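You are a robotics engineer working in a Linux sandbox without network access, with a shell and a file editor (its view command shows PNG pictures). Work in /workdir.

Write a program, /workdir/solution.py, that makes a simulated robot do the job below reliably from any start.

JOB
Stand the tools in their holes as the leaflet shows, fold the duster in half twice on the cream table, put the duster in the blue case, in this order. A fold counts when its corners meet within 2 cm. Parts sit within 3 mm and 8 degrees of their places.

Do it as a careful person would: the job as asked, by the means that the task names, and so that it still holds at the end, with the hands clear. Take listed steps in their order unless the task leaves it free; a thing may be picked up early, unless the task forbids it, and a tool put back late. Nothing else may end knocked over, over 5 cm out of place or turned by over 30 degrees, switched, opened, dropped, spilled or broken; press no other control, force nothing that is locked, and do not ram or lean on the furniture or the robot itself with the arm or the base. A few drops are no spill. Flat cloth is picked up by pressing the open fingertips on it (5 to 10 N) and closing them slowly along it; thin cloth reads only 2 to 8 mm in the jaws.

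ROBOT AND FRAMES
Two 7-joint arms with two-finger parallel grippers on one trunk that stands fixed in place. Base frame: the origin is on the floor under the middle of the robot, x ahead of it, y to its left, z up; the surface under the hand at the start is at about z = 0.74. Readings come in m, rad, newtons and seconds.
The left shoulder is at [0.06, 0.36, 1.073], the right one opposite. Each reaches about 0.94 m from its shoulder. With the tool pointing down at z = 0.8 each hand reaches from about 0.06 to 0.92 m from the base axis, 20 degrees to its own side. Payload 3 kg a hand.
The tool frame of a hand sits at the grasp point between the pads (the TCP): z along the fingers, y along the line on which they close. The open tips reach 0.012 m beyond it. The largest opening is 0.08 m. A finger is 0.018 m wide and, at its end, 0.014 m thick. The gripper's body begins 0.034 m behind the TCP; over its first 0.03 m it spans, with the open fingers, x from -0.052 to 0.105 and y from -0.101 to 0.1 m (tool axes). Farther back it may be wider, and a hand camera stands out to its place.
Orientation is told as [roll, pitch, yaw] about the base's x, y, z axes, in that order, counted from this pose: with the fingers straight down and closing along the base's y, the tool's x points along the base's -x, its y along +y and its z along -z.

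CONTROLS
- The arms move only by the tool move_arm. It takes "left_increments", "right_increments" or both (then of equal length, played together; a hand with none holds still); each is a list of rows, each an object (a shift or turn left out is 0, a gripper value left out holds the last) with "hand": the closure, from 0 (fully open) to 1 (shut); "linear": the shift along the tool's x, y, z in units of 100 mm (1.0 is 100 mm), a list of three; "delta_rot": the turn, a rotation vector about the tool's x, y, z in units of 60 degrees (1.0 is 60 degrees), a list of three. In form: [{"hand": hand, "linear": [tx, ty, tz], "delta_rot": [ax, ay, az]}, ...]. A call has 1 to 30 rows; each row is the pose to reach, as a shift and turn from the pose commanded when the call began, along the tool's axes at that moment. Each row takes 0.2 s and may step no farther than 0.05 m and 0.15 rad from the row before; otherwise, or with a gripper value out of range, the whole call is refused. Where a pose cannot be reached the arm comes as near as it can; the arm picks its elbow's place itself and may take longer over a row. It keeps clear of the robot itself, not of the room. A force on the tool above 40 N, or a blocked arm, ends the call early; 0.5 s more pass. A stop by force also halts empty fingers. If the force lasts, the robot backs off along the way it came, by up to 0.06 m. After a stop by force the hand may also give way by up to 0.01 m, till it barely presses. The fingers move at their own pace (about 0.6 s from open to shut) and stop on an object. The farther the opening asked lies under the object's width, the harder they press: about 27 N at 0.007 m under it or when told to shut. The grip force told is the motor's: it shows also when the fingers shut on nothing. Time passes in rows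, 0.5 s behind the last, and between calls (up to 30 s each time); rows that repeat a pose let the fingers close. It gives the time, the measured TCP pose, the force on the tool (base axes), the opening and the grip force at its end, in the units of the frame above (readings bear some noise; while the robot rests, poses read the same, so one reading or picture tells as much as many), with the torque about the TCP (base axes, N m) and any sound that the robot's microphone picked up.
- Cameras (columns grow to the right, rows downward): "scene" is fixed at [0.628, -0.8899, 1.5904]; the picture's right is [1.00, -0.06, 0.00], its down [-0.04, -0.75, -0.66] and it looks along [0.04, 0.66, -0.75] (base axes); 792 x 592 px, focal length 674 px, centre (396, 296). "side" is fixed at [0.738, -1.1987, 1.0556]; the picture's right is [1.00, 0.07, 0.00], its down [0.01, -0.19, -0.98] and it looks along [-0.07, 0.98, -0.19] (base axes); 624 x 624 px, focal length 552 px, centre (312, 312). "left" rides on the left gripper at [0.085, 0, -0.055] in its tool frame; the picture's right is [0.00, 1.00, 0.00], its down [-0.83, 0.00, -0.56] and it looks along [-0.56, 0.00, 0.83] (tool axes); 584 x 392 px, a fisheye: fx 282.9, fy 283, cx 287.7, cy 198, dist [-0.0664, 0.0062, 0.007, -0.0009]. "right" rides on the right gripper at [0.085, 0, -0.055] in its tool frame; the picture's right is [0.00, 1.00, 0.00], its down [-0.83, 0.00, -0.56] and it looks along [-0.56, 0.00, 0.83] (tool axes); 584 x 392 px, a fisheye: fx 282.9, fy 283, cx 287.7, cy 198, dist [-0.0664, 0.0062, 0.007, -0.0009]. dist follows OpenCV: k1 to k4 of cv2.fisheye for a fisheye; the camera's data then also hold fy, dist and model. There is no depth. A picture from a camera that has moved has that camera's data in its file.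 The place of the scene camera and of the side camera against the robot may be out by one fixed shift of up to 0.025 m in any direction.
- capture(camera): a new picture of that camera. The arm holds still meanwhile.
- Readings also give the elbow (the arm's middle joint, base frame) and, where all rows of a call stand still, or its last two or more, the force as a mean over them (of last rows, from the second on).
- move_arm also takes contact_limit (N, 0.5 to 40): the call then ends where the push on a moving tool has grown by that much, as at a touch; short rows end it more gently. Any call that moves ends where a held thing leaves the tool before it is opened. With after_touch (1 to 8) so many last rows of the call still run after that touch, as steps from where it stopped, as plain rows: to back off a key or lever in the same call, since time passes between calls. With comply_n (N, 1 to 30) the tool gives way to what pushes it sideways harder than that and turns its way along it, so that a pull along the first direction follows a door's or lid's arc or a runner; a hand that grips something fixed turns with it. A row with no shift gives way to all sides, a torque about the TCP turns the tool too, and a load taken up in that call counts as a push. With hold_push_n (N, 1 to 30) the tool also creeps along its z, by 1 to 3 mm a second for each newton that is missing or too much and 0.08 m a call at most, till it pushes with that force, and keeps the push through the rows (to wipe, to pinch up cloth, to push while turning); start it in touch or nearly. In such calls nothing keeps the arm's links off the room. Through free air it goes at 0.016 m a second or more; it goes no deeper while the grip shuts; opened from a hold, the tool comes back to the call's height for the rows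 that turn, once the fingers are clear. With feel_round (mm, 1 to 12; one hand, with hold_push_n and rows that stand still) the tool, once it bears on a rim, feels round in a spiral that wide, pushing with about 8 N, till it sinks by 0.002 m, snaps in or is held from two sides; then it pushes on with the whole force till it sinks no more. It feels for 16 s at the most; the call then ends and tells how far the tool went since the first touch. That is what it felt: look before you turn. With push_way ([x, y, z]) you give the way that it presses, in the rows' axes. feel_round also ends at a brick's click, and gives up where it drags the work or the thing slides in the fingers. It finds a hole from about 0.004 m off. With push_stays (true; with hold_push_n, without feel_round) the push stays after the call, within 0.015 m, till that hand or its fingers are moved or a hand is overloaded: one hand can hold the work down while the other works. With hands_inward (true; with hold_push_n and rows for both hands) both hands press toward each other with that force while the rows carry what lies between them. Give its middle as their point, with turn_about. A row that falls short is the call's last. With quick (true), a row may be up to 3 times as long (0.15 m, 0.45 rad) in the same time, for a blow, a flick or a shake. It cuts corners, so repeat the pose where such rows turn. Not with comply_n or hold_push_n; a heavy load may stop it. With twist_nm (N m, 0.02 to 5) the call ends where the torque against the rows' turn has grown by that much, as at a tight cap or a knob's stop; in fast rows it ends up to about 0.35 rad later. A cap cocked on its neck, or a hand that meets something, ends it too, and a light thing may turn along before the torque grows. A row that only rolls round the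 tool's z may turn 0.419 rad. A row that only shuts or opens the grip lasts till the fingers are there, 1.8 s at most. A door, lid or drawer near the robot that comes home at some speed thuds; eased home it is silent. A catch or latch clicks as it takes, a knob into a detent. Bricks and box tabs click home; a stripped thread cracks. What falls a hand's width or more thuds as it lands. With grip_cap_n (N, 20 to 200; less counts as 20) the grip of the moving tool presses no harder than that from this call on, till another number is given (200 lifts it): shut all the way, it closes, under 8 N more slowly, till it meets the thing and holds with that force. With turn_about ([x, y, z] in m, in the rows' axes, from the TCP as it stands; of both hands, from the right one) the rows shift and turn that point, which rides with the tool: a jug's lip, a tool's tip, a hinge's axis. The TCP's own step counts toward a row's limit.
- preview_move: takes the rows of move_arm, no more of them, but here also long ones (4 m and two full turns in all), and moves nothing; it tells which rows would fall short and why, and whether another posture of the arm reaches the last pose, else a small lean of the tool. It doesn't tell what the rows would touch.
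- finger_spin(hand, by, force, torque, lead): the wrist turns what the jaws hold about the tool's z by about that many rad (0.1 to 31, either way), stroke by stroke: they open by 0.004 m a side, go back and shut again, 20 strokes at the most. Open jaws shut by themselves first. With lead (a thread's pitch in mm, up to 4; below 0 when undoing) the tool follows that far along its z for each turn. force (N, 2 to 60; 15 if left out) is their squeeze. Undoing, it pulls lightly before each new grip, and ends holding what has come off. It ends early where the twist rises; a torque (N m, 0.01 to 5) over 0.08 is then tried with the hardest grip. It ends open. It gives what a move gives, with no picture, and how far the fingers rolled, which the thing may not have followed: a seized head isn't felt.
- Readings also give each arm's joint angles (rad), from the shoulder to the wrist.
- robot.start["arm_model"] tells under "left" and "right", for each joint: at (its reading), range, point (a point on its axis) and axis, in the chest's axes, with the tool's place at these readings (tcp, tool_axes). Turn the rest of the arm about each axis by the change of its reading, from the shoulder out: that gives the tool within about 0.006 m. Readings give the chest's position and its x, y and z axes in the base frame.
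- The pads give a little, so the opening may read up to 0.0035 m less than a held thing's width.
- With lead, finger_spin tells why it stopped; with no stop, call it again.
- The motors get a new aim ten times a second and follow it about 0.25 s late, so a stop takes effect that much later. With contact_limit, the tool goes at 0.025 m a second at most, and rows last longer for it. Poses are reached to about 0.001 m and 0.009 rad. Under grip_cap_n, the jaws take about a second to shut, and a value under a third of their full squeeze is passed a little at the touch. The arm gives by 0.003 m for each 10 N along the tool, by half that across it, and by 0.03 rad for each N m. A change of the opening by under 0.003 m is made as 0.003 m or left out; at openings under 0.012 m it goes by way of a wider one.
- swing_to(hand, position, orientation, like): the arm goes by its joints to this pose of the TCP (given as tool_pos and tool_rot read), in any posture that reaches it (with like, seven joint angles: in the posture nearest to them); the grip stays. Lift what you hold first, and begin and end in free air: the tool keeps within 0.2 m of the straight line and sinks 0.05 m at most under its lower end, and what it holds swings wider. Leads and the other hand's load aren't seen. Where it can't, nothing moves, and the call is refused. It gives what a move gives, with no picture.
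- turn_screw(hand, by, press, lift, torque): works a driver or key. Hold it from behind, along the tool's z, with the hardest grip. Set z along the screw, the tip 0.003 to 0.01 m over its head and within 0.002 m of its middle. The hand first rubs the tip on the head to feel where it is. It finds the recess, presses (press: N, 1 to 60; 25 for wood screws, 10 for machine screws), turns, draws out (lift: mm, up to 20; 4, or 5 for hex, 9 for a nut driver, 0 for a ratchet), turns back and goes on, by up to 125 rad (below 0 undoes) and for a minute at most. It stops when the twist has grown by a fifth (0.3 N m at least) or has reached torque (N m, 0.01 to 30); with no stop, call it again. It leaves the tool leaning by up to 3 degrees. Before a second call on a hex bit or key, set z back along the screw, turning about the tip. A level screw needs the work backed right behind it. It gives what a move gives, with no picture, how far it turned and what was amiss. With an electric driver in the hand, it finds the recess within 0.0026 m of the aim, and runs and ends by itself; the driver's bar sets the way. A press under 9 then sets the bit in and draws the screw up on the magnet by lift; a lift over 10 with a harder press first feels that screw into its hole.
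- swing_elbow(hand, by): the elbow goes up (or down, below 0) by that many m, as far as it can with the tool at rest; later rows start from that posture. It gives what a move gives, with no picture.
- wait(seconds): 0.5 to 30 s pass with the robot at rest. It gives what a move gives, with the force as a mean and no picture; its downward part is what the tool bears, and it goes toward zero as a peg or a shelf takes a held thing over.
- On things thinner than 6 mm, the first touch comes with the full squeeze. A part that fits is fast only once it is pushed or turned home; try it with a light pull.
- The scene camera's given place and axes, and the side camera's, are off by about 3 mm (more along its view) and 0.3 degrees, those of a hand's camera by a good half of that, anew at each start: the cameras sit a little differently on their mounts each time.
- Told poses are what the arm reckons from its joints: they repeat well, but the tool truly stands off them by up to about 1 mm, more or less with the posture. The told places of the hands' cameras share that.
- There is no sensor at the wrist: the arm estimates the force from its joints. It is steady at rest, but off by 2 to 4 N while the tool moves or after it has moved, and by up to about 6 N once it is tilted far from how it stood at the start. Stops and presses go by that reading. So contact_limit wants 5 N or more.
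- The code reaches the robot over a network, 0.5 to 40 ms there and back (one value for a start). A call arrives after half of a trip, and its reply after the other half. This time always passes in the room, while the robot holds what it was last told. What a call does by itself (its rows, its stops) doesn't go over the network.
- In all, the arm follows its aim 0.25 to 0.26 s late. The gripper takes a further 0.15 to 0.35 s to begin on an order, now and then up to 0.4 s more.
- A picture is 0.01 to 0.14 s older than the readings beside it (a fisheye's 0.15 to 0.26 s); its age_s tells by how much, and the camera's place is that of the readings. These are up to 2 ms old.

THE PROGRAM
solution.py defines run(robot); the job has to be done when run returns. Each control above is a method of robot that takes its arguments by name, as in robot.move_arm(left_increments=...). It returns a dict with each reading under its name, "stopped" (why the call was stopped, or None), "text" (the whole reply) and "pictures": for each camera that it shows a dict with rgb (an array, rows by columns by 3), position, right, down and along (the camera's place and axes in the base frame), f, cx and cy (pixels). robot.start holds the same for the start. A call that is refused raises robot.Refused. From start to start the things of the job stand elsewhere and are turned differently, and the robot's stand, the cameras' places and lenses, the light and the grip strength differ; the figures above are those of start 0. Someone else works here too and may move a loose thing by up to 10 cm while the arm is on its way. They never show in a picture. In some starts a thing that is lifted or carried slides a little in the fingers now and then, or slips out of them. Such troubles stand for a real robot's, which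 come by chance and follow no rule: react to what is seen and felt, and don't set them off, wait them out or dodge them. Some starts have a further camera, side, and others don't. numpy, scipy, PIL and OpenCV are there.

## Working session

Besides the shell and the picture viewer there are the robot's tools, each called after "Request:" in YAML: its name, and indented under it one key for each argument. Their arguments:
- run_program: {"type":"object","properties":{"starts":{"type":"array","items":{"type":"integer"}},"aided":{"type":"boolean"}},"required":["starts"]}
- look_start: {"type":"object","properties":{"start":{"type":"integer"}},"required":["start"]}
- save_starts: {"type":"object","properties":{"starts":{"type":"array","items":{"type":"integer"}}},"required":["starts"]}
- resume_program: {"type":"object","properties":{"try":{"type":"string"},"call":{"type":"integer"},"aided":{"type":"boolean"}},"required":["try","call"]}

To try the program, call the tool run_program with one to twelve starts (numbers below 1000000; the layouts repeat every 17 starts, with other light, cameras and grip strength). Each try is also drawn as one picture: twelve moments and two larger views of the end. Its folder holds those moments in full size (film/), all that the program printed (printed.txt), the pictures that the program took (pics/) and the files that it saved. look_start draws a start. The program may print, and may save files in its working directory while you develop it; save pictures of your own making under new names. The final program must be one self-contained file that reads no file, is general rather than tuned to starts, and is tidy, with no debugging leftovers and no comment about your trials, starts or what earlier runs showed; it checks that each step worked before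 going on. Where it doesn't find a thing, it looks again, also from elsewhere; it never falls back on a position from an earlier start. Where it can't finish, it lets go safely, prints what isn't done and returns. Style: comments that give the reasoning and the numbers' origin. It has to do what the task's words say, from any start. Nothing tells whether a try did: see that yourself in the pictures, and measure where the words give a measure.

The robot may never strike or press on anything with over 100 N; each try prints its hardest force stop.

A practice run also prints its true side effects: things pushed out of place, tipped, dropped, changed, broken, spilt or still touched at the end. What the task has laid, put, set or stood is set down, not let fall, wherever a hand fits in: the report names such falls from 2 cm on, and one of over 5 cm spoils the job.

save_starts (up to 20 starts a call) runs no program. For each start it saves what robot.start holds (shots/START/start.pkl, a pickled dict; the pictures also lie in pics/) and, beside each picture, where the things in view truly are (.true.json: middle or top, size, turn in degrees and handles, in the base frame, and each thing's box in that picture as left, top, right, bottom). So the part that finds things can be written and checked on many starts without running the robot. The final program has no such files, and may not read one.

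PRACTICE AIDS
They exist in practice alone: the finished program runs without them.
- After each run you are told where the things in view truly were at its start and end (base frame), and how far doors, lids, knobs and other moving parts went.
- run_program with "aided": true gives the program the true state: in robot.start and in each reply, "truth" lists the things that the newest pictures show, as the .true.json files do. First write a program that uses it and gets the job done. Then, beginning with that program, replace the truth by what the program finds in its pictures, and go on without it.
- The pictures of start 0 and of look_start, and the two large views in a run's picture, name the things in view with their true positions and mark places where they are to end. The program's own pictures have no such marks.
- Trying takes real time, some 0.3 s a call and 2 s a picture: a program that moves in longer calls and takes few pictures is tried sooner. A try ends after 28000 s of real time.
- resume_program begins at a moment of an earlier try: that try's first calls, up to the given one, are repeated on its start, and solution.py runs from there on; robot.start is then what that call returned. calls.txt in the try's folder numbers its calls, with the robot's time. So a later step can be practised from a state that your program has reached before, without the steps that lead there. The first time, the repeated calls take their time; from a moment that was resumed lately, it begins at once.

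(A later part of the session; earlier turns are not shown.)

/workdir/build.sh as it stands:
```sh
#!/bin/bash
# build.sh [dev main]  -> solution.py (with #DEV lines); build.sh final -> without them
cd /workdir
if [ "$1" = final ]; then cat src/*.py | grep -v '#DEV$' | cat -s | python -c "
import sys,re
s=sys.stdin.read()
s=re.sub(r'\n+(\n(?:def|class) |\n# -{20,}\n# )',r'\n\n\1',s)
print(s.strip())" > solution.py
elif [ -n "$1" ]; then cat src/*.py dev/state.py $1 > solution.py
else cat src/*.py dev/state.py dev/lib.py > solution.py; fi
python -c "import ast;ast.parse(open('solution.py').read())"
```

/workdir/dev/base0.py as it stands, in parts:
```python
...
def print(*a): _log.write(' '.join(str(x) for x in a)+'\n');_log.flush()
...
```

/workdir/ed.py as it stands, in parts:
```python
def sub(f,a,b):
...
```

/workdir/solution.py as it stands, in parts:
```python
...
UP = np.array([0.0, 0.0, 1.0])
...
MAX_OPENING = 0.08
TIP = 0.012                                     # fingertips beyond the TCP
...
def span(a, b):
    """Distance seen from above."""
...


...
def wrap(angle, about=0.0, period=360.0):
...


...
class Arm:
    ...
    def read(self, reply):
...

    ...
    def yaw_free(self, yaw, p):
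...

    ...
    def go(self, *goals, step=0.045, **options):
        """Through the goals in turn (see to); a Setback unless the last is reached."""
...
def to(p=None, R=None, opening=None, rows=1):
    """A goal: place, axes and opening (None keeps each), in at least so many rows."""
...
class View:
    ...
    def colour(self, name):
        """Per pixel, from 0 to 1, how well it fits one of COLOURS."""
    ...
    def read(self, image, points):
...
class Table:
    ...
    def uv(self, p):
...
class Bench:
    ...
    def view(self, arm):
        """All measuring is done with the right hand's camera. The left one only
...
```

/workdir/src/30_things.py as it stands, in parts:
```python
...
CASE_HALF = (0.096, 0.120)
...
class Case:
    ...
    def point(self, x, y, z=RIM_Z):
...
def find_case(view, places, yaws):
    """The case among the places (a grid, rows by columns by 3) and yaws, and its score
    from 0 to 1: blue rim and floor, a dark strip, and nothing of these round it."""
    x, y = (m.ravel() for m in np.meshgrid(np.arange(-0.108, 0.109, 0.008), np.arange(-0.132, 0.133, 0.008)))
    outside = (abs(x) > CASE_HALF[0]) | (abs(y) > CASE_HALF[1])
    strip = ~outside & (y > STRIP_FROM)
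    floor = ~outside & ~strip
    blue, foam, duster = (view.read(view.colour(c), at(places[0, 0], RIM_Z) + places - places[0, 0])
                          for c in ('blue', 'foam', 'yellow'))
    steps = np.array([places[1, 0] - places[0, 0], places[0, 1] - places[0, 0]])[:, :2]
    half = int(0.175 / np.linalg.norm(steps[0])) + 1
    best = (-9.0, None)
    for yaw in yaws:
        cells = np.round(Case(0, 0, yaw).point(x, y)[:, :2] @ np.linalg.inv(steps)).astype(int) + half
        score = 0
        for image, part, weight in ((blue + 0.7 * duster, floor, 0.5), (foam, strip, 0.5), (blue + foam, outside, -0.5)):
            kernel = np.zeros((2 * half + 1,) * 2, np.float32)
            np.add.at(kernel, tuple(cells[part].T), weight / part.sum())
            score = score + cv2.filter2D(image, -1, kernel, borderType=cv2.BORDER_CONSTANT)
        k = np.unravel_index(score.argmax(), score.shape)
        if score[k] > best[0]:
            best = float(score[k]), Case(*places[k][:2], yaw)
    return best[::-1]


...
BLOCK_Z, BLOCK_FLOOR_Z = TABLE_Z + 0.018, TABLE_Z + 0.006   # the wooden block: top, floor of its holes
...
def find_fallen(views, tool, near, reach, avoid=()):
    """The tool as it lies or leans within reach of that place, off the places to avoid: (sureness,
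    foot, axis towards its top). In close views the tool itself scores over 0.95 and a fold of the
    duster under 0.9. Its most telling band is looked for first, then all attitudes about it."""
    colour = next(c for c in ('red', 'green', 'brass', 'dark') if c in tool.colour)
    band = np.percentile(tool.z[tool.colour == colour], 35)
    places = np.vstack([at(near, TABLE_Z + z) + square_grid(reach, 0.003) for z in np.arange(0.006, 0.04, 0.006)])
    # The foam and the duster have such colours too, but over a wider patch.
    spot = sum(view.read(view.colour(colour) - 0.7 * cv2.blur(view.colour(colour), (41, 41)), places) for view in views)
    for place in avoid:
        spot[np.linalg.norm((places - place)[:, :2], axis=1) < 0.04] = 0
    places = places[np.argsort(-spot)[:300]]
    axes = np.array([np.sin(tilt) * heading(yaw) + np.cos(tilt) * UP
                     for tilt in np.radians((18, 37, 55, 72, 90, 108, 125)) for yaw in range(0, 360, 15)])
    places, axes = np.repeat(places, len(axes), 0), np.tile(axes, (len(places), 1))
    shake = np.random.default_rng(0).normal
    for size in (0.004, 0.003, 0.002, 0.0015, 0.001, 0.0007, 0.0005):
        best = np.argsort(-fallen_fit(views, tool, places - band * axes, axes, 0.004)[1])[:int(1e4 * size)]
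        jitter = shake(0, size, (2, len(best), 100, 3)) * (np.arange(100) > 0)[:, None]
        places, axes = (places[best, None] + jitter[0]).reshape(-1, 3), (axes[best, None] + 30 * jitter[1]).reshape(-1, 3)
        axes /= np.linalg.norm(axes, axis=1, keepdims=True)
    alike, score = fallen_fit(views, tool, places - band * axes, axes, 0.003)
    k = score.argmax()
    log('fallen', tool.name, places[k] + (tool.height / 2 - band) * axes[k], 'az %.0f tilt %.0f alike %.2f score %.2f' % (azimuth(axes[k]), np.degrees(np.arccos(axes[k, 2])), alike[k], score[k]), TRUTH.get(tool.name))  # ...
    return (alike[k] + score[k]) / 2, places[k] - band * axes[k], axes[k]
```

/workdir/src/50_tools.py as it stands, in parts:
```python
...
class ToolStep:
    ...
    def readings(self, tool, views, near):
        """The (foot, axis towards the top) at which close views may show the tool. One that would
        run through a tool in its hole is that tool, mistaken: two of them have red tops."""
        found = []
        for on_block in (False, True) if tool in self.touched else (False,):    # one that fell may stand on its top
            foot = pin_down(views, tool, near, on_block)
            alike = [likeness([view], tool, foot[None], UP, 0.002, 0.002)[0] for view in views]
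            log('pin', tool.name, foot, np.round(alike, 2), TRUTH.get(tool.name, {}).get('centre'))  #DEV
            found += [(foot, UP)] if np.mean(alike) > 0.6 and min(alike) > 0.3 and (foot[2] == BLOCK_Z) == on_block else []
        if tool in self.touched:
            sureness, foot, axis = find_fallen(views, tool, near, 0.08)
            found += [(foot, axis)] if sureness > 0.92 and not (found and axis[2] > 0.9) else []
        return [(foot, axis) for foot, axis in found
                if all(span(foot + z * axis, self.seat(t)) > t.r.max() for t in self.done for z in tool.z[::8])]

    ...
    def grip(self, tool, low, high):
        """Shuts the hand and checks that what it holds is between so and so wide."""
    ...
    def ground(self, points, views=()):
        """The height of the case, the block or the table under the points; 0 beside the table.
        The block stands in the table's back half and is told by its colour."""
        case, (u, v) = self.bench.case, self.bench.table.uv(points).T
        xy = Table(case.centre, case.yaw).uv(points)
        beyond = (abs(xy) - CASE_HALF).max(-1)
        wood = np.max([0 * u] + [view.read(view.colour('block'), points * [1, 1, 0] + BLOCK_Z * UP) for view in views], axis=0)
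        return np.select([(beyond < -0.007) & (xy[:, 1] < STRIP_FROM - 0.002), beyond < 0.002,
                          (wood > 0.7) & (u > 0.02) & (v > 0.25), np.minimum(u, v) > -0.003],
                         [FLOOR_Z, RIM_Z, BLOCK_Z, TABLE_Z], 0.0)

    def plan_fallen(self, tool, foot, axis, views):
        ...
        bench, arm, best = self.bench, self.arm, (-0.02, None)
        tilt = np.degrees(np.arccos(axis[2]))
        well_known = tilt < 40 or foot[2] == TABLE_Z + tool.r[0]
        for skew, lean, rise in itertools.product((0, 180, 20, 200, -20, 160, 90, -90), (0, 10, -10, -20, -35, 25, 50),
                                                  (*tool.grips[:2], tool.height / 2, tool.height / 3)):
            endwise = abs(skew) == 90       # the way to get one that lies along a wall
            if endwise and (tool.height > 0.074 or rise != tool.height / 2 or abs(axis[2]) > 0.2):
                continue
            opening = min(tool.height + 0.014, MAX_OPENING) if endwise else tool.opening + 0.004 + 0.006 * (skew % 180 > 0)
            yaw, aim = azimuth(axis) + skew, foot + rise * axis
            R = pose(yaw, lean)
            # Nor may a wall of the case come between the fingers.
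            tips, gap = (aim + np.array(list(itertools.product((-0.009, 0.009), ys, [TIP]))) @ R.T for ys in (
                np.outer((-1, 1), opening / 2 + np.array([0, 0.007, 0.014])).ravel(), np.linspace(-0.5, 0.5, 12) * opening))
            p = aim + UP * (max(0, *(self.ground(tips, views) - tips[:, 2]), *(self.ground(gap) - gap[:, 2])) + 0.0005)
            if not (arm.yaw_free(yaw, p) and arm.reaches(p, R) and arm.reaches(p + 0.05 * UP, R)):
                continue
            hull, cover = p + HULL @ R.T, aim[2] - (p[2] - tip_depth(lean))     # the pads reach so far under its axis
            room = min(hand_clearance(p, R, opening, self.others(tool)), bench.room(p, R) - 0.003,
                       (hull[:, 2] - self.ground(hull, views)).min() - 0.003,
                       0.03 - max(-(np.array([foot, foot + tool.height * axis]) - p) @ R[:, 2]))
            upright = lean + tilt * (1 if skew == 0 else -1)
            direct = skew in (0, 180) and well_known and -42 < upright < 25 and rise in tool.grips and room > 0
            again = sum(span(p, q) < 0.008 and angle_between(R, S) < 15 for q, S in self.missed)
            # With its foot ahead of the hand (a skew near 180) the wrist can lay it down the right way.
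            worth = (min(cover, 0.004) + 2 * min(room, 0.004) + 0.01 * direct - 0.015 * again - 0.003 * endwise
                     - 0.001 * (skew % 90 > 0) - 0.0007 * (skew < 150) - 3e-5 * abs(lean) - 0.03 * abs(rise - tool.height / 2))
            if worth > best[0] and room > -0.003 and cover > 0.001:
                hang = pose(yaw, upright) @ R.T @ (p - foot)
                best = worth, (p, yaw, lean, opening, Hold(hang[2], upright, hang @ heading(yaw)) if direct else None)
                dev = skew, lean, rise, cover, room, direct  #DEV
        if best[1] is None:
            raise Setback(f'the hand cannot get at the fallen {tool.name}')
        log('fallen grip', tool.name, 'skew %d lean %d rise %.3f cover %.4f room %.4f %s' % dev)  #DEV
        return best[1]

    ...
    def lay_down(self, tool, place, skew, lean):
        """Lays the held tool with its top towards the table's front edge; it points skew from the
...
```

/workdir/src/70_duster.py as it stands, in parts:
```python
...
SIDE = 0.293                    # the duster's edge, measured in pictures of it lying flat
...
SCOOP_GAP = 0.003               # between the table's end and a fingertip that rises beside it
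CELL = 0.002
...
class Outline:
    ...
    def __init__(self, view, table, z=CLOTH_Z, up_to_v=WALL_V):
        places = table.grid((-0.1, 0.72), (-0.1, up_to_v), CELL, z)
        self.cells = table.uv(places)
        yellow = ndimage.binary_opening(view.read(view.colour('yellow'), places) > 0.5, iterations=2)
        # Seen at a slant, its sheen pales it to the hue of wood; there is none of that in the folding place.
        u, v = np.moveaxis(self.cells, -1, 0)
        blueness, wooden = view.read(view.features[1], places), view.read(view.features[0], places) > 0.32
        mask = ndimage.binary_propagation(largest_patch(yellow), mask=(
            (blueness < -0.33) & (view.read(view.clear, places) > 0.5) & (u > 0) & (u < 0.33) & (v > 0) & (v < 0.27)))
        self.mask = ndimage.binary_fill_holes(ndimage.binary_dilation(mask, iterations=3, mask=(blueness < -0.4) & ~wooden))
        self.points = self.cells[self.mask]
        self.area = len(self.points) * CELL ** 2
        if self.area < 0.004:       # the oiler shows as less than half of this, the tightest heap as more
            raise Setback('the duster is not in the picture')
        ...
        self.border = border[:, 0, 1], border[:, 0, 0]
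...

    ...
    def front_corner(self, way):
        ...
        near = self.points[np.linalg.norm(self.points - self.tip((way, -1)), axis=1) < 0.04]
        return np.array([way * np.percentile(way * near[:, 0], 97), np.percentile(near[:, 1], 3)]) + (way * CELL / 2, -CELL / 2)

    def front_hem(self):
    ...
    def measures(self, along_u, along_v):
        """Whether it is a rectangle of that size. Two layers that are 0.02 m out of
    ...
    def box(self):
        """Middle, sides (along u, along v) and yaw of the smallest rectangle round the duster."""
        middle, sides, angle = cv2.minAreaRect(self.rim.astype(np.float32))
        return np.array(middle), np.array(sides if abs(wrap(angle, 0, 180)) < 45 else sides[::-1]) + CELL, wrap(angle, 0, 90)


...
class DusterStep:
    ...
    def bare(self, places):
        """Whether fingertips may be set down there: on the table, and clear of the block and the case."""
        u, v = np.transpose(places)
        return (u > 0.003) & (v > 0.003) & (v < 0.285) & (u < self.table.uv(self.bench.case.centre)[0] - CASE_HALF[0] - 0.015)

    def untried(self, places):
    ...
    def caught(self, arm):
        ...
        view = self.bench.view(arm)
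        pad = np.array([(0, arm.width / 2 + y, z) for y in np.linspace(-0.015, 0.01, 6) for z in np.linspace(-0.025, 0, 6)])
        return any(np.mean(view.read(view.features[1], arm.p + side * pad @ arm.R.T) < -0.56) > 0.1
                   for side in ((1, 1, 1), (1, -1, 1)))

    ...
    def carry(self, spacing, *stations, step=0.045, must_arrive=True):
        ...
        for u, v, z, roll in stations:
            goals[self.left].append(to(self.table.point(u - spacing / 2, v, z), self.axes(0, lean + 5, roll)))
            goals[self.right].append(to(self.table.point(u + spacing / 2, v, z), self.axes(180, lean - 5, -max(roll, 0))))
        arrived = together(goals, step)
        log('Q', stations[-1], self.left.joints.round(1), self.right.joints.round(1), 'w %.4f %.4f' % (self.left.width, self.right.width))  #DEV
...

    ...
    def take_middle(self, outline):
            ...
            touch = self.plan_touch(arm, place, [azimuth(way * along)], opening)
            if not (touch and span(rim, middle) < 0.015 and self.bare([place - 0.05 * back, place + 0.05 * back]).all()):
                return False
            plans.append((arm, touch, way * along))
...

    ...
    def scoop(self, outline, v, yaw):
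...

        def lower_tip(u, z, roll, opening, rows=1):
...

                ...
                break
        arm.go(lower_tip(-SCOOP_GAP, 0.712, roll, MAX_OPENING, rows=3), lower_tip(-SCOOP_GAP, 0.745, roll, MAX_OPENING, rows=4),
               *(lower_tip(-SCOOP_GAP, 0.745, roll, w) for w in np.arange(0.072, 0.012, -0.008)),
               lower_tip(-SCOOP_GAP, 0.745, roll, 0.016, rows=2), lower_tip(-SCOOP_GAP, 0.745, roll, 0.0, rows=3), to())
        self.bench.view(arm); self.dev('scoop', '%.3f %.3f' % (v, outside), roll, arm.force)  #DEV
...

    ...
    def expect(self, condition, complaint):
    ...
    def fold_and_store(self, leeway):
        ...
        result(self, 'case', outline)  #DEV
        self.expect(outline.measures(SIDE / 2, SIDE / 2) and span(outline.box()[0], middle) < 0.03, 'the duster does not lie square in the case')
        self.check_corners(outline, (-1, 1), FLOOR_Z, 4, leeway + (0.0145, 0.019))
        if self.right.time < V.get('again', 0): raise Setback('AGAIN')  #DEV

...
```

```bash
cd /workdir; sed -n 1200,1478p solution.py
```

```text
    def free_edge(self):
        """The place along the table's front edge with the most bare table round it."""
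        bench, table = self.bench, self.bench.table
        view = bench.look(table.point(0.45, 0.0, 1.1), table.yaw + 90)

        def worth(u):
            lane = table.grid((u - 0.04, u + 0.04), (0.004, 0.09), 0.004)
            to_case = (abs(Table(bench.case.centre, bench.case.yaw).uv(table.point(u, 0.03))) - CASE_HALF).max()
            return view.read(view.colour('table'), lane).mean() + 5 * min(to_case, 0.11) - 0.3 * abs(u - 0.45)

        return max(np.arange(0.30, 0.63, 0.02), key=worth)

    def pick_fallen(self, tool, foot, axis, views):
        """Returns the hold; or None after it has only laid the tool at the table's front
        edge, pointing away from it, where a second grip can bring it upright."""
        bench, arm, table = self.bench, self.arm, self.bench.table
        middle = self.waiting[tool] = foot + tool.height / 2 * axis
        # Flat on the table, its shape tells its height and slope better than the pictures do.
        if abs(axis[2]) < 0.25 and middle[2] < TABLE_Z + tool.r.max() + 0.004 and self.ground(middle[None]) == TABLE_Z:
            axis = unit(unit(level(axis)) + tool.slope * UP)
            foot = at(middle - tool.height / 2 * axis, TABLE_Z + tool.r[0])
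        p, yaw, lean, opening, hold = self.plan_fallen(tool, foot, axis, views)
        R, edge = pose(yaw, lean), None if hold else self.free_edge()
        self.missed.append((p, R))
        bench.travel(arm, at(p, HOVER_Z + 0.01), arm.leant(at(p, HOVER_Z + 0.01), R), opening, over=HOVER_Z + 0.01)
        arm.go(to(at(p, RIM_Z + 0.045), R, rows=3))
        if not arm.attempt(to(p, R, rows=14), contact_limit=6):
            arm.attempt(to(arm.p + 0.001 * UP))
        if hold and arm.p[2] > p[2] + 0.003:
            raise Setback(f'the hand met something over the {tool.name}')
        skew = 90 * round(wrap(azimuth(axis) - yaw) / 90)      # the jaws set it square with the hand
        self.grip(tool, *((0.7 * tool.height, tool.height + 0.002) if skew % 180 else (0.005, 2 * tool.r.max() + 0.002)))
        self.lift(tool, CARRY_Z + (hold.rise if hold else 0.05))
        self.missed.pop()
        if not hold:        # it is laid down about level
            lean -= np.degrees(np.arcsin(axis[2]) - tool.slope) * np.cos(np.radians(skew))
            self.lay_down(tool, table.point(edge, 0.008 + tool.height - (p - foot) @ axis), skew, np.clip(lean, -20, 15))
        return hold

    def lay_down(self, tool, place, skew, lean):
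        """Lays the held tool with its top towards the table's front edge; it points skew from the
        hand's yaw. If the wrist cannot turn that far, the next grip does the rest."""
        bench, arm, place = self.bench, self.arm, place + (tip_depth(lean) + 0.0005) * UP
        wanted = bench.table.yaw - 90 - skew
        yaw = min((a for a in wanted + np.arange(0, 360, 5) if arm.yaw_free(a, place)), key=lambda a: abs(wrap(a - wanted)))
        R = arm.leant(place, pose(yaw, lean))
        bench.travel(arm, at(place, TABLE_Z + 0.065), R)
        self.check_held(tool)
        arm.attempt(to(place, R, rows=14), contact_limit=5)
        arm.attempt(to(opening=arm.width + 0.004, rows=6))      # between the fingers it comes to rest
        arm.wait(1)
        self.waiting[tool] = at(place, TABLE_Z)
        self.let_go(tool)

    # -- standing it in its hole

    def sight_hole(self, tool, hold, yaw):
        """Hovers over the tool's hole and measures it afresh: the case may have been moved.
        The farther the hand leans back, the farther ahead it has to be for the camera to see past it."""
        bench, arm = self.bench, self.arm
        hole = bench.case.holes()[tool.hole]
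        for ahead in 0.001 * max(-hold.lean - 10, 0) + np.array([0, 0.03]):
            over, R = hold.hand(at(hole, CARRY_Z), yaw)
            if bench.room(over + ahead * heading(yaw), R) > 0.003:
                over = over + ahead * heading(yaw)
            bench.travel(arm, over, arm.leant(over, R), over=over[2])
            self.check_held(tool)
            holes = find_holes(bench.view(arm), bench.case, [t.hole for t in TOOLS if t not in self.done])
            if tool.hole in holes:
                bench.case.centre += level(holes[tool.hole] - hole)
                return holes[tool.hole]
        return None

    def insert(self, hold, yaw, hole, lowest):
        """Lowers the held tool into the hole, its foot to the lowest height. True if it was felt to go in."""
        arm = self.arm

        def foot_at(z, rows=1):
            return to(*hold.hand(at(hole, z), yaw), rows=rows)

        arm.go(to(at(foot_at(0)[0], arm.p[2])), foot_at(RIM_Z + 0.035, 2))     # a tool that has slid hangs lower
        arm.attempt(foot_at(RIM_Z + 0.008, 6), foot_at(RIM_Z - 0.004, 5), foot_at(lowest, 5), contact_limit=5)
        stop = arm.p[2] - hold.rise
        if stop < RIM_Z - 0.007 or arm.width < 0.003:
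            return arm.width > 0.003
        arm.attempt(to(rows=10), hold_push_n=6, feel_round=5 if hold.ahead else 3, push_way=(arm.R.T @ -UP).tolist())
        return arm.p[2] - hold.rise < stop - 0.007

    def let_go(self, tool):
        arm, self.taken = self.arm, None
        arm.attempt(to(opening=min(max(tool.opening, arm.width + 0.006), MAX_OPENING)), to(), to())
        up = at(arm.p, max(HOVER_Z + 0.01, arm.p[2] + 0.05))
        arm.attempt(to(arm.p + 0.045 * UP, rows=3), to(up, arm.leant(up, arm.R)), to(opening=MAX_OPENING))

    def missing(self, tools):
        """Those of the tools that do not show in their holes, in slanting views from either side of the strip."""
        bench, arm = self.bench, self.arm
        if not bench.measure_case(bench.case):
            bench.find_case()
        over = at(bench.case.holes().mean(0), TRAVEL_Z)
        for yaw in sorted((bench.case.yaw + 90, bench.case.yaw - 90), key=lambda a: abs(arm.wrist_turn(a, over) - 45)):
            if tools and arm.yaw_free(yaw, over):
                bench.travel(arm, over, arm.leant(over, pose(yaw)), MAX_OPENING)
                view = bench.view(arm)
                tools = [tool for tool in tools if not shows_seated(view, tool, bench.case)]
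        return tools

    # -- the step as a whole

    def move(self, tool):
        for _ in range(4):
            if tool in self.touched:
                self.arm.rise()
                self.arm.unwind()
            foot, axis, views = self.locate(tool)
            hold = self.pick_standing(tool, foot) if axis is UP else self.pick_fallen(tool, foot, axis, views)
            if hold:
                break
        else:
            raise Setback(f'the {tool.name} could not be brought upright')
        for _ in range(3):
            room, yaw, lowest = self.plan_release(tool, hold)
            if room < -0.006:       # the hand's measures hold about that much reserve
                raise Setback(f'the hand has no room at the hole for the {tool.name}')
            if hold.ahead:      # bringing a fallen tool upright winds the arm up
                p, R = hold.hand(at(self.seat(tool), CARRY_Z + 0.06), yaw)
                self.bench.travel(self.arm, p, self.arm.leant(p, R), over=p[2])
                self.arm.unwind()
            hole = self.sight_hole(tool, hold, yaw)
            if hole is not None:
                break
            self.bench.find_case()
        else:
            raise Setback(f'the hole for the {tool.name} does not show')
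        felt = self.insert(hold, yaw, hole, lowest)
        self.let_go(tool)
        # A tool that has slid in the fingers stops early although it is home; a picture tells.
        if not felt and self.missing([tool]):
            self.waiting[tool] = hole
            raise Setback(f'the {tool.name} did not go into its hole')
        self.done.append(tool)

    def put_back(self, tool):
        """After a setback a tool that is still held goes back to where it was taken.
        One that has slipped out lies near the hand, which stops when that happens."""
        arm = self.arm
        if self.taken:
            p, R = self.taken
            if arm.width > 0.003:
                try:
                    self.bench.travel(arm, p + 0.05 * UP, R, over=CARRY_Z + 0.06)
                    arm.attempt(to(p, R, rows=14), contact_limit=5)
                except Setback:
                    arm.attempt(to(at(arm.p, p[2]), rows=30), contact_limit=5)
            self.waiting[tool] = at(arm.p, TABLE_Z)
        self.let_go(tool)

    def run(self):
        """A tool that gives trouble waits until the others have had their turn."""
        self.search()
        for _ in range(3):
            for tool, _ in itertools.product(TOOLS, range(3)):
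                try:
                    if tool not in self.done:
                        self.move(tool)
                except Setback:
                    self.put_back(tool)
            missing = self.missing(TOOLS)
            if not missing:
                return
            self.waiting.update({tool: self.seat(tool) for tool in missing if tool in self.done})
            self.done = [tool for tool in TOOLS if tool not in missing]
        raise Setback('not in their holes: ' + ', '.join(tool.name for tool in missing))


# ----------------------------------------------------------------------------
# Sliding the case. It stands on the only part of the table that both arms reach,
# so it is slid aside for the folding and afterwards back to where it stood.
# ----------------------------------------------------------------------------

WALL_GRIP_Z = RIM_Z - 0.001     # 13 mm of the wall lie between the pads
WALL_OPENING = 0.02
# Places on the walls' middle line, far enough from the strip for the palm to miss the
# tools, and the yaw against the case's at which the fingers close across the wall.
WALL_GRIPS = ([(x, -0.1175, 0) for x in (0.0, -0.06, 0.06)]
              + [(x, y, 90) for x in (-0.0935, 0.0935) for y in (-0.03, -0.085)])


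def case_route(case, goal, turning_place, long_way=False):
    """Places of the case on its way, 15 mm or 5 degrees apart. It turns only where there is room."""
    spin = wrap(goal.yaw - case.yaw)
    spin -= 360 * np.sign(spin) * long_way
    stops = [np.r_[case.centre[:2], case.yaw], np.r_[goal.centre[:2], case.yaw + spin]]
    if abs(spin) > 20:
        stops[1:1] = np.r_[turning_place[:2], case.yaw], np.r_[turning_place[:2], case.yaw + spin]
    route = [case]
    for a, b in zip(stops, stops[1:]):
        count = 1 + int(max(span(a, b) / 0.015, abs(b[2] - a[2]) / 5))
        route += [Case(*x) for x in np.linspace(a, b, count + 1)[1:]]
    return route


def plan_slide(bench, goal):
    """The hand's poses for the wall grip that takes the case farthest towards the goal.
    The wall at -x is the last choice: the duster's open edges come to lie along it."""
    arm, case, best = bench.right, bench.case, (-9.0, None)
    ways = (False, True) if abs(wrap(goal.yaw - case.yaw)) > 150 else (False,)
    for route in (case_route(case, goal, bench.table.point(0.41, 0.15), way) for way in ways):
        for (x, y, across), flip, lean in itertools.product(WALL_GRIPS, (0, 180), (0, 15, -15, 30, -30)):
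            poses = [(c.point(x, y, WALL_GRIP_Z), pose(c.yaw + across + flip, lean)) for c in route]
            if hand_clearance(*poses[0], WALL_OPENING, case.standing()) < 0.008:
                continue
            wrist = np.unwrap([arm.wrist_turn(split(R)[1], p) for p, R in poses], period=360)
            fine = [arm.reaches(p, R) and -100 <= w <= 190 and bench.room(p, R) > 0.01
                    for (p, R), w in zip(poses, wrist)]
            count = (fine + [False]).index(False)
            worth = count / len(poses) - 0.002 * abs(lean) - 0.1 * np.hypot(x, y) - 0.05 * (x < -0.09)
            if count > 1 and worth > best[0]:
                best = worth, poses[:count]
    if best[1] is None:
        raise Setback('no wall of the case can be reached')
    return best[1]


def slide_case(bench, goal):
    """Slides the case by one of its walls until a picture shows it at the goal."""
    arm = bench.right
    for tries in range(6):
        # The case twists in the fingers by some degrees, so the last few are not worth many tries.
        if span(bench.case.centre, goal.centre) < 0.01 + 0.004 * tries and abs(wrap(bench.case.yaw - goal.yaw)) < 5 + 4 * tries:
            return
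        poses = plan_slide(bench, goal)
        p, R = poses[0]
        bench.travel(arm, at(p, RIM_Z + 0.025), R, WALL_OPENING)
        if arm.attempt(to(p, R, rows=8), contact_limit=6):
            arm.attempt(to(opening=0.0), to())
            if 0.002 < arm.width < 0.009:       # the wall is 4 to 5 mm thick
                wall = arm.width
                arm.attempt(*(to(p, R) for p, R in poses[1:]), to())
                # The case lags in a turn and pries the fingers (0.018 m wide) apart, which tells by how much.
                lag = np.degrees(np.arcsin(np.clip((arm.width - wall) / 0.018, 0, 0.4)))
                turned = wrap(split(poses[-1][1])[1] - split(poses[max(-len(poses), -12)][1])[1])
                if lag > 4 and abs(turned) > 4:
                    arm.attempt(to(R=turn(UP, np.sign(turned) * lag) @ arm.R, rows=4), to())
        # The case has moved with the hand as far as that got.
        reached = min(poses, key=lambda q: span(q[0], arm.p) + 0.002 * angle_between(q[1], arm.R))
        spin = split(reached[1])[1] - split(poses[0][1])[1]
        centre = reached[0] + turn(UP, spin) @ (bench.case.centre - poses[0][0])
        arm.attempt(to(opening=WALL_OPENING), to(), to(arm.p + 0.03 * UP, rows=2))
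        if not bench.measure_case(Case(*centre[:2], bench.case.yaw + spin)):
            bench.find_case()
    raise Setback('the case could not be slid to its place')


# ----------------------------------------------------------------------------
# Steps 2 and 3: the duster. Places are (u, v) in the table's frame, and so are yaws.
# ----------------------------------------------------------------------------

SIDE = 0.293                    # the duster's edge, measured in pictures of it lying flat
CLOTH_Z = TABLE_Z + 0.002       # the top of one layer
BITE = 0.012                    # a corner is pinched this far from its edges
EDGE_OPENING, GATHER = 0.044, 0.03      # a pinch across a hem: so much cloth buckles up in the jaws
OVERHANG = 0.018                # so much of the folded duster stands out stiffly over the table's end
SCOOP_GAP = 0.003               # between the table's end and a fingertip that rises beside it
CELL = 0.002
CASE_ASIDE = (0.455, 0.15)      # where the case waits, between the folding place and the shirt


def across(direction):
    return np.array([-direction[1], direction[0]])


def lean_apart(spacing):
    """The wrists need 0.26 m between them, and stand 0.3 m behind the TCPs."""
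    return float(np.degrees(max(0.26 - spacing, 0) / 0.6)) * 1.8


class Outline:
    """The duster as one picture shows it, laid on a grid of the table."""
```

```bash
cd /workdir; python - <<'E'
from ed import *
sub('src/30_things.py','''        for image, part, weight in ((blue + 0.7 * duster, floor, 0.5), (foam, strip, 0.5), (blue + foam, outside, -0.5)):
''','''        for image, part, weight in ((blue + 0.7 * duster, floor, 0.5), (foam, strip, 0.5),
                                    (blue + foam, outside, -0.5)):
''')
sub('src/30_things.py','''        places, axes = (places[best, None] + jitter[0]).reshape(-1, 3), (axes[best, None] + 30 * jitter[1]).reshape(-1, 3)
''','''        places = (places[best, None] + jitter[0]).reshape(-1, 3)
        axes = (axes[best, None] + 30 * jitter[1]).reshape(-1, 3)
''')
sub('src/50_tools.py','''            found += [(foot, UP)] if np.mean(alike) > 0.6 and min(alike) > 0.3 and (foot[2] == BLOCK_Z) == on_block else []
''','''            if np.mean(alike) > 0.6 and min(alike) > 0.3 and (foot[2] == BLOCK_Z) == on_block:
                found.append((foot, UP))
''')
sub('src/50_tools.py','''            found += [(foot, axis)] if sureness > 0.92 and not (found and axis[2] > 0.9) else []
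''','''            if sureness > 0.92 and not (found and axis[2] > 0.9):
                found.append((foot, axis))
''')
sub('src/50_tools.py','''        wood = np.max([0 * u] + [view.read(view.colour('block'), points * [1, 1, 0] + BLOCK_Z * UP) for view in views], axis=0)
''','''        tops = points * [1, 1, 0] + BLOCK_Z * UP
        wood = np.max([0 * u] + [view.read(view.colour('block'), tops) for view in views], axis=0)
''')
sub('src/50_tools.py','''            opening = min(tool.height + 0.014, MAX_OPENING) if endwise else tool.opening + 0.004 + 0.006 * (skew % 180 > 0)
''','''            opening = tool.opening + (0.01 if skew % 180 else 0.004)
            if endwise:
                opening = min(tool.height + 0.014, MAX_OPENING)
''')
sub('src/50_tools.py','''            tips, gap = (aim + np.array(list(itertools.product((-0.009, 0.009), ys, [TIP]))) @ R.T for ys in (
                np.outer((-1, 1), opening / 2 + np.array([0, 0.007, 0.014])).ravel(), np.linspace(-0.5, 0.5, 12) * opening))
''','''            fingers = np.outer((-1, 1), opening / 2 + np.array([0, 0.007, 0.014])).ravel()
            tips, gap = (aim + np.array(list(itertools.product((-0.009, 0.009), ys, [TIP]))) @ R.T
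                         for ys in (fingers, np.linspace(-0.5, 0.5, 12) * opening))
''')
sub('src/50_tools.py','''                     - 0.001 * (skew % 90 > 0) - 0.0007 * (skew < 150) - 3e-5 * abs(lean) - 0.03 * abs(rise - tool.height / 2))
''','''                     - 0.001 * (skew % 90 > 0) - 0.0007 * (skew < 150)
                     - 3e-5 * abs(lean) - 0.03 * abs(rise - tool.height / 2))
''')
sub('src/50_tools.py','''        self.grip(tool, *((0.7 * tool.height, tool.height + 0.002) if skew % 180 else (0.005, 2 * tool.r.max() + 0.002)))
''','''        widths = (0.7 * tool.height, tool.height + 0.002) if skew % 180 else (0.005, 2 * tool.r.max() + 0.002)
        self.grip(tool, *widths)
''')
sub('src/50_tools.py','''            self.lay_down(tool, table.point(edge, 0.008 + tool.height - (p - foot) @ axis), skew, np.clip(lean, -20, 15))
''','''            place = table.point(edge, 0.008 + tool.height - (p - foot) @ axis)
            self.lay_down(tool, place, skew, np.clip(lean, -20, 15))
''')
sub('src/50_tools.py','''        yaw = min((a for a in wanted + np.arange(0, 360, 5) if arm.yaw_free(a, place)), key=lambda a: abs(wrap(a - wanted)))
''','''        free = [a for a in wanted + np.arange(0, 360, 5) if arm.yaw_free(a, place)]
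        yaw = min(free, key=lambda a: abs(wrap(a - wanted)))
''')
sub('src/60_case.py','''        if span(bench.case.centre, goal.centre) < 0.01 + 0.004 * tries and abs(wrap(bench.case.yaw - goal.yaw)) < 5 + 4 * tries:
''','''        if (span(bench.case.centre, goal.centre) < 0.01 + 0.004 * tries
                and abs(wrap(bench.case.yaw - goal.yaw)) < 5 + 4 * tries):
''')
f='src/70_duster.py'
sub(f,'''        self.mask = ndimage.binary_fill_holes(ndimage.binary_dilation(mask, iterations=3, mask=(blueness < -0.4) & ~wooden))
''','''        mask = ndimage.binary_dilation(mask, iterations=3, mask=(blueness < -0.4) & ~wooden)
        self.mask = ndimage.binary_fill_holes(mask)
''')
sub(f,'''        return np.array([way * np.percentile(way * near[:, 0], 97), np.percentile(near[:, 1], 3)]) + (way * CELL / 2, -CELL / 2)
''','''        return np.array([way * (np.percentile(way * near[:, 0], 97) + CELL / 2),
                         np.percentile(near[:, 1], 3) - CELL / 2])
''')
sub(f,'''        return np.array(middle), np.array(sides if abs(wrap(angle, 0, 180)) < 45 else sides[::-1]) + CELL, wrap(angle, 0, 90)
''','''        sides = sides if abs(wrap(angle, 0, 180)) < 45 else sides[::-1]
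        return np.array(middle), np.array(sides) + CELL, wrap(angle, 0, 90)
''')
sub(f,'''        return (u > 0.003) & (v > 0.003) & (v < 0.285) & (u < self.table.uv(self.bench.case.centre)[0] - CASE_HALF[0] - 0.015)
''','''        case_from = self.table.uv(self.bench.case.centre)[0] - CASE_HALF[0]
        return (u > 0.003) & (v > 0.003) & (v < 0.285) & (u < case_from - 0.015)
''')
sub(f,'''        pad = np.array([(0, arm.width / 2 + y, z) for y in np.linspace(-0.015, 0.01, 6) for z in np.linspace(-0.025, 0, 6)])
''','''        pad = np.array([(0, arm.width / 2 + y, z)
                        for y in np.linspace(-0.015, 0.01, 6) for z in np.linspace(-0.025, 0, 6)])
''')
sub(f,'''            goals[self.left].append(to(self.table.point(u - spacing / 2, v, z), self.axes(0, lean + 5, roll)))
            goals[self.right].append(to(self.table.point(u + spacing / 2, v, z), self.axes(180, lean - 5, -max(roll, 0))))
''','''            near, far = self.table.point([u - spacing / 2, u + spacing / 2], v, z)
            goals[self.left].append(to(near, self.axes(0, lean + 5, roll)))
            goals[self.right].append(to(far, self.axes(180, lean - 5, -max(roll, 0))))
''')
sub(f,'''            if not (touch and span(rim, middle) < 0.015 and self.bare([place - 0.05 * back, place + 0.05 * back]).all()):
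''','''            room = self.bare([place - 0.05 * back, place + 0.05 * back]).all()
            if not (touch and room and span(rim, middle) < 0.015):
''')
sub(f,'''        arm.go(lower_tip(-SCOOP_GAP, 0.712, roll, MAX_OPENING, rows=3), lower_tip(-SCOOP_GAP, 0.745, roll, MAX_OPENING, rows=4),
''','''        arm.go(lower_tip(-SCOOP_GAP, 0.712, roll, MAX_OPENING, rows=3),
               lower_tip(-SCOOP_GAP, 0.745, roll, MAX_OPENING, rows=4),
''')
sub(f,'''        self.expect(outline.measures(SIDE / 2, SIDE / 2) and span(outline.box()[0], middle) < 0.03, 'the duster does not lie square in the case')
''','''        self.expect(outline.measures(SIDE / 2, SIDE / 2) and span(outline.box()[0], middle) < 0.03,
                    'the duster does not lie square in the case')
''')
sub('build.sh','''print(s.strip())''','''s=re.sub(r'(\\n +\\S.*\\n)\\n(?=\\S)(?!def |class |# -)',r'\\1\\n\\n',s)
print(s.strip())''')
E
./build.sh final; python unused.py; awk 'length>120 {print FNR": "$0}' solution.py; grep -n -B4 "In the leaflet's order" solution.py; diff <(python -c "print(open('dev/final_080.py').read())") solution.py | grep -c '^[<>]'; tail -22 solution.py
```

```text
undefined []
2201 lines; over 120: 0 max 120
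635-        """What the pads meet: they reach from 12 mm below the TCP to 5 mm above it."""
636-        return 2 * self.r[(self.z > rise - TIP) & (self.z < rise + 0.005)].max(initial=0.0)
637-
638-
639:# In the leaflet's order, which fills the holes from the widest to the narrowest.
95
            arm.attempt(to(opening=MAX_OPENING))
        except Setback as setback:
            print(f'The {arm.side} hand may not be clear: {setback}.')


def run(robot):
    bench = Bench(robot)
    to_do = ['stand the tools in their holes', 'fold the duster twice and put it in the case',
             'slide the case back to its place']
    try:
        insist(bench.get_bearings, bench)
        ToolStep(bench).run()
        to_do.pop(0)
        duster = DusterStep(bench)
        insist(duster.make_room, bench)
        duster.run()
        to_do.pop(0)
        insist(duster.return_case, bench)
        print('The tools stand in their holes, and the duster lies folded in the case.')
    except Setback as setback:
        print(f'Stopped: {setback}. Not done: {"; ".join(to_do)}.')
    clear_hands(bench)
```

```bash
cd /workdir; cp solution.py dev/final_081.py
```

```text
(no output)
```

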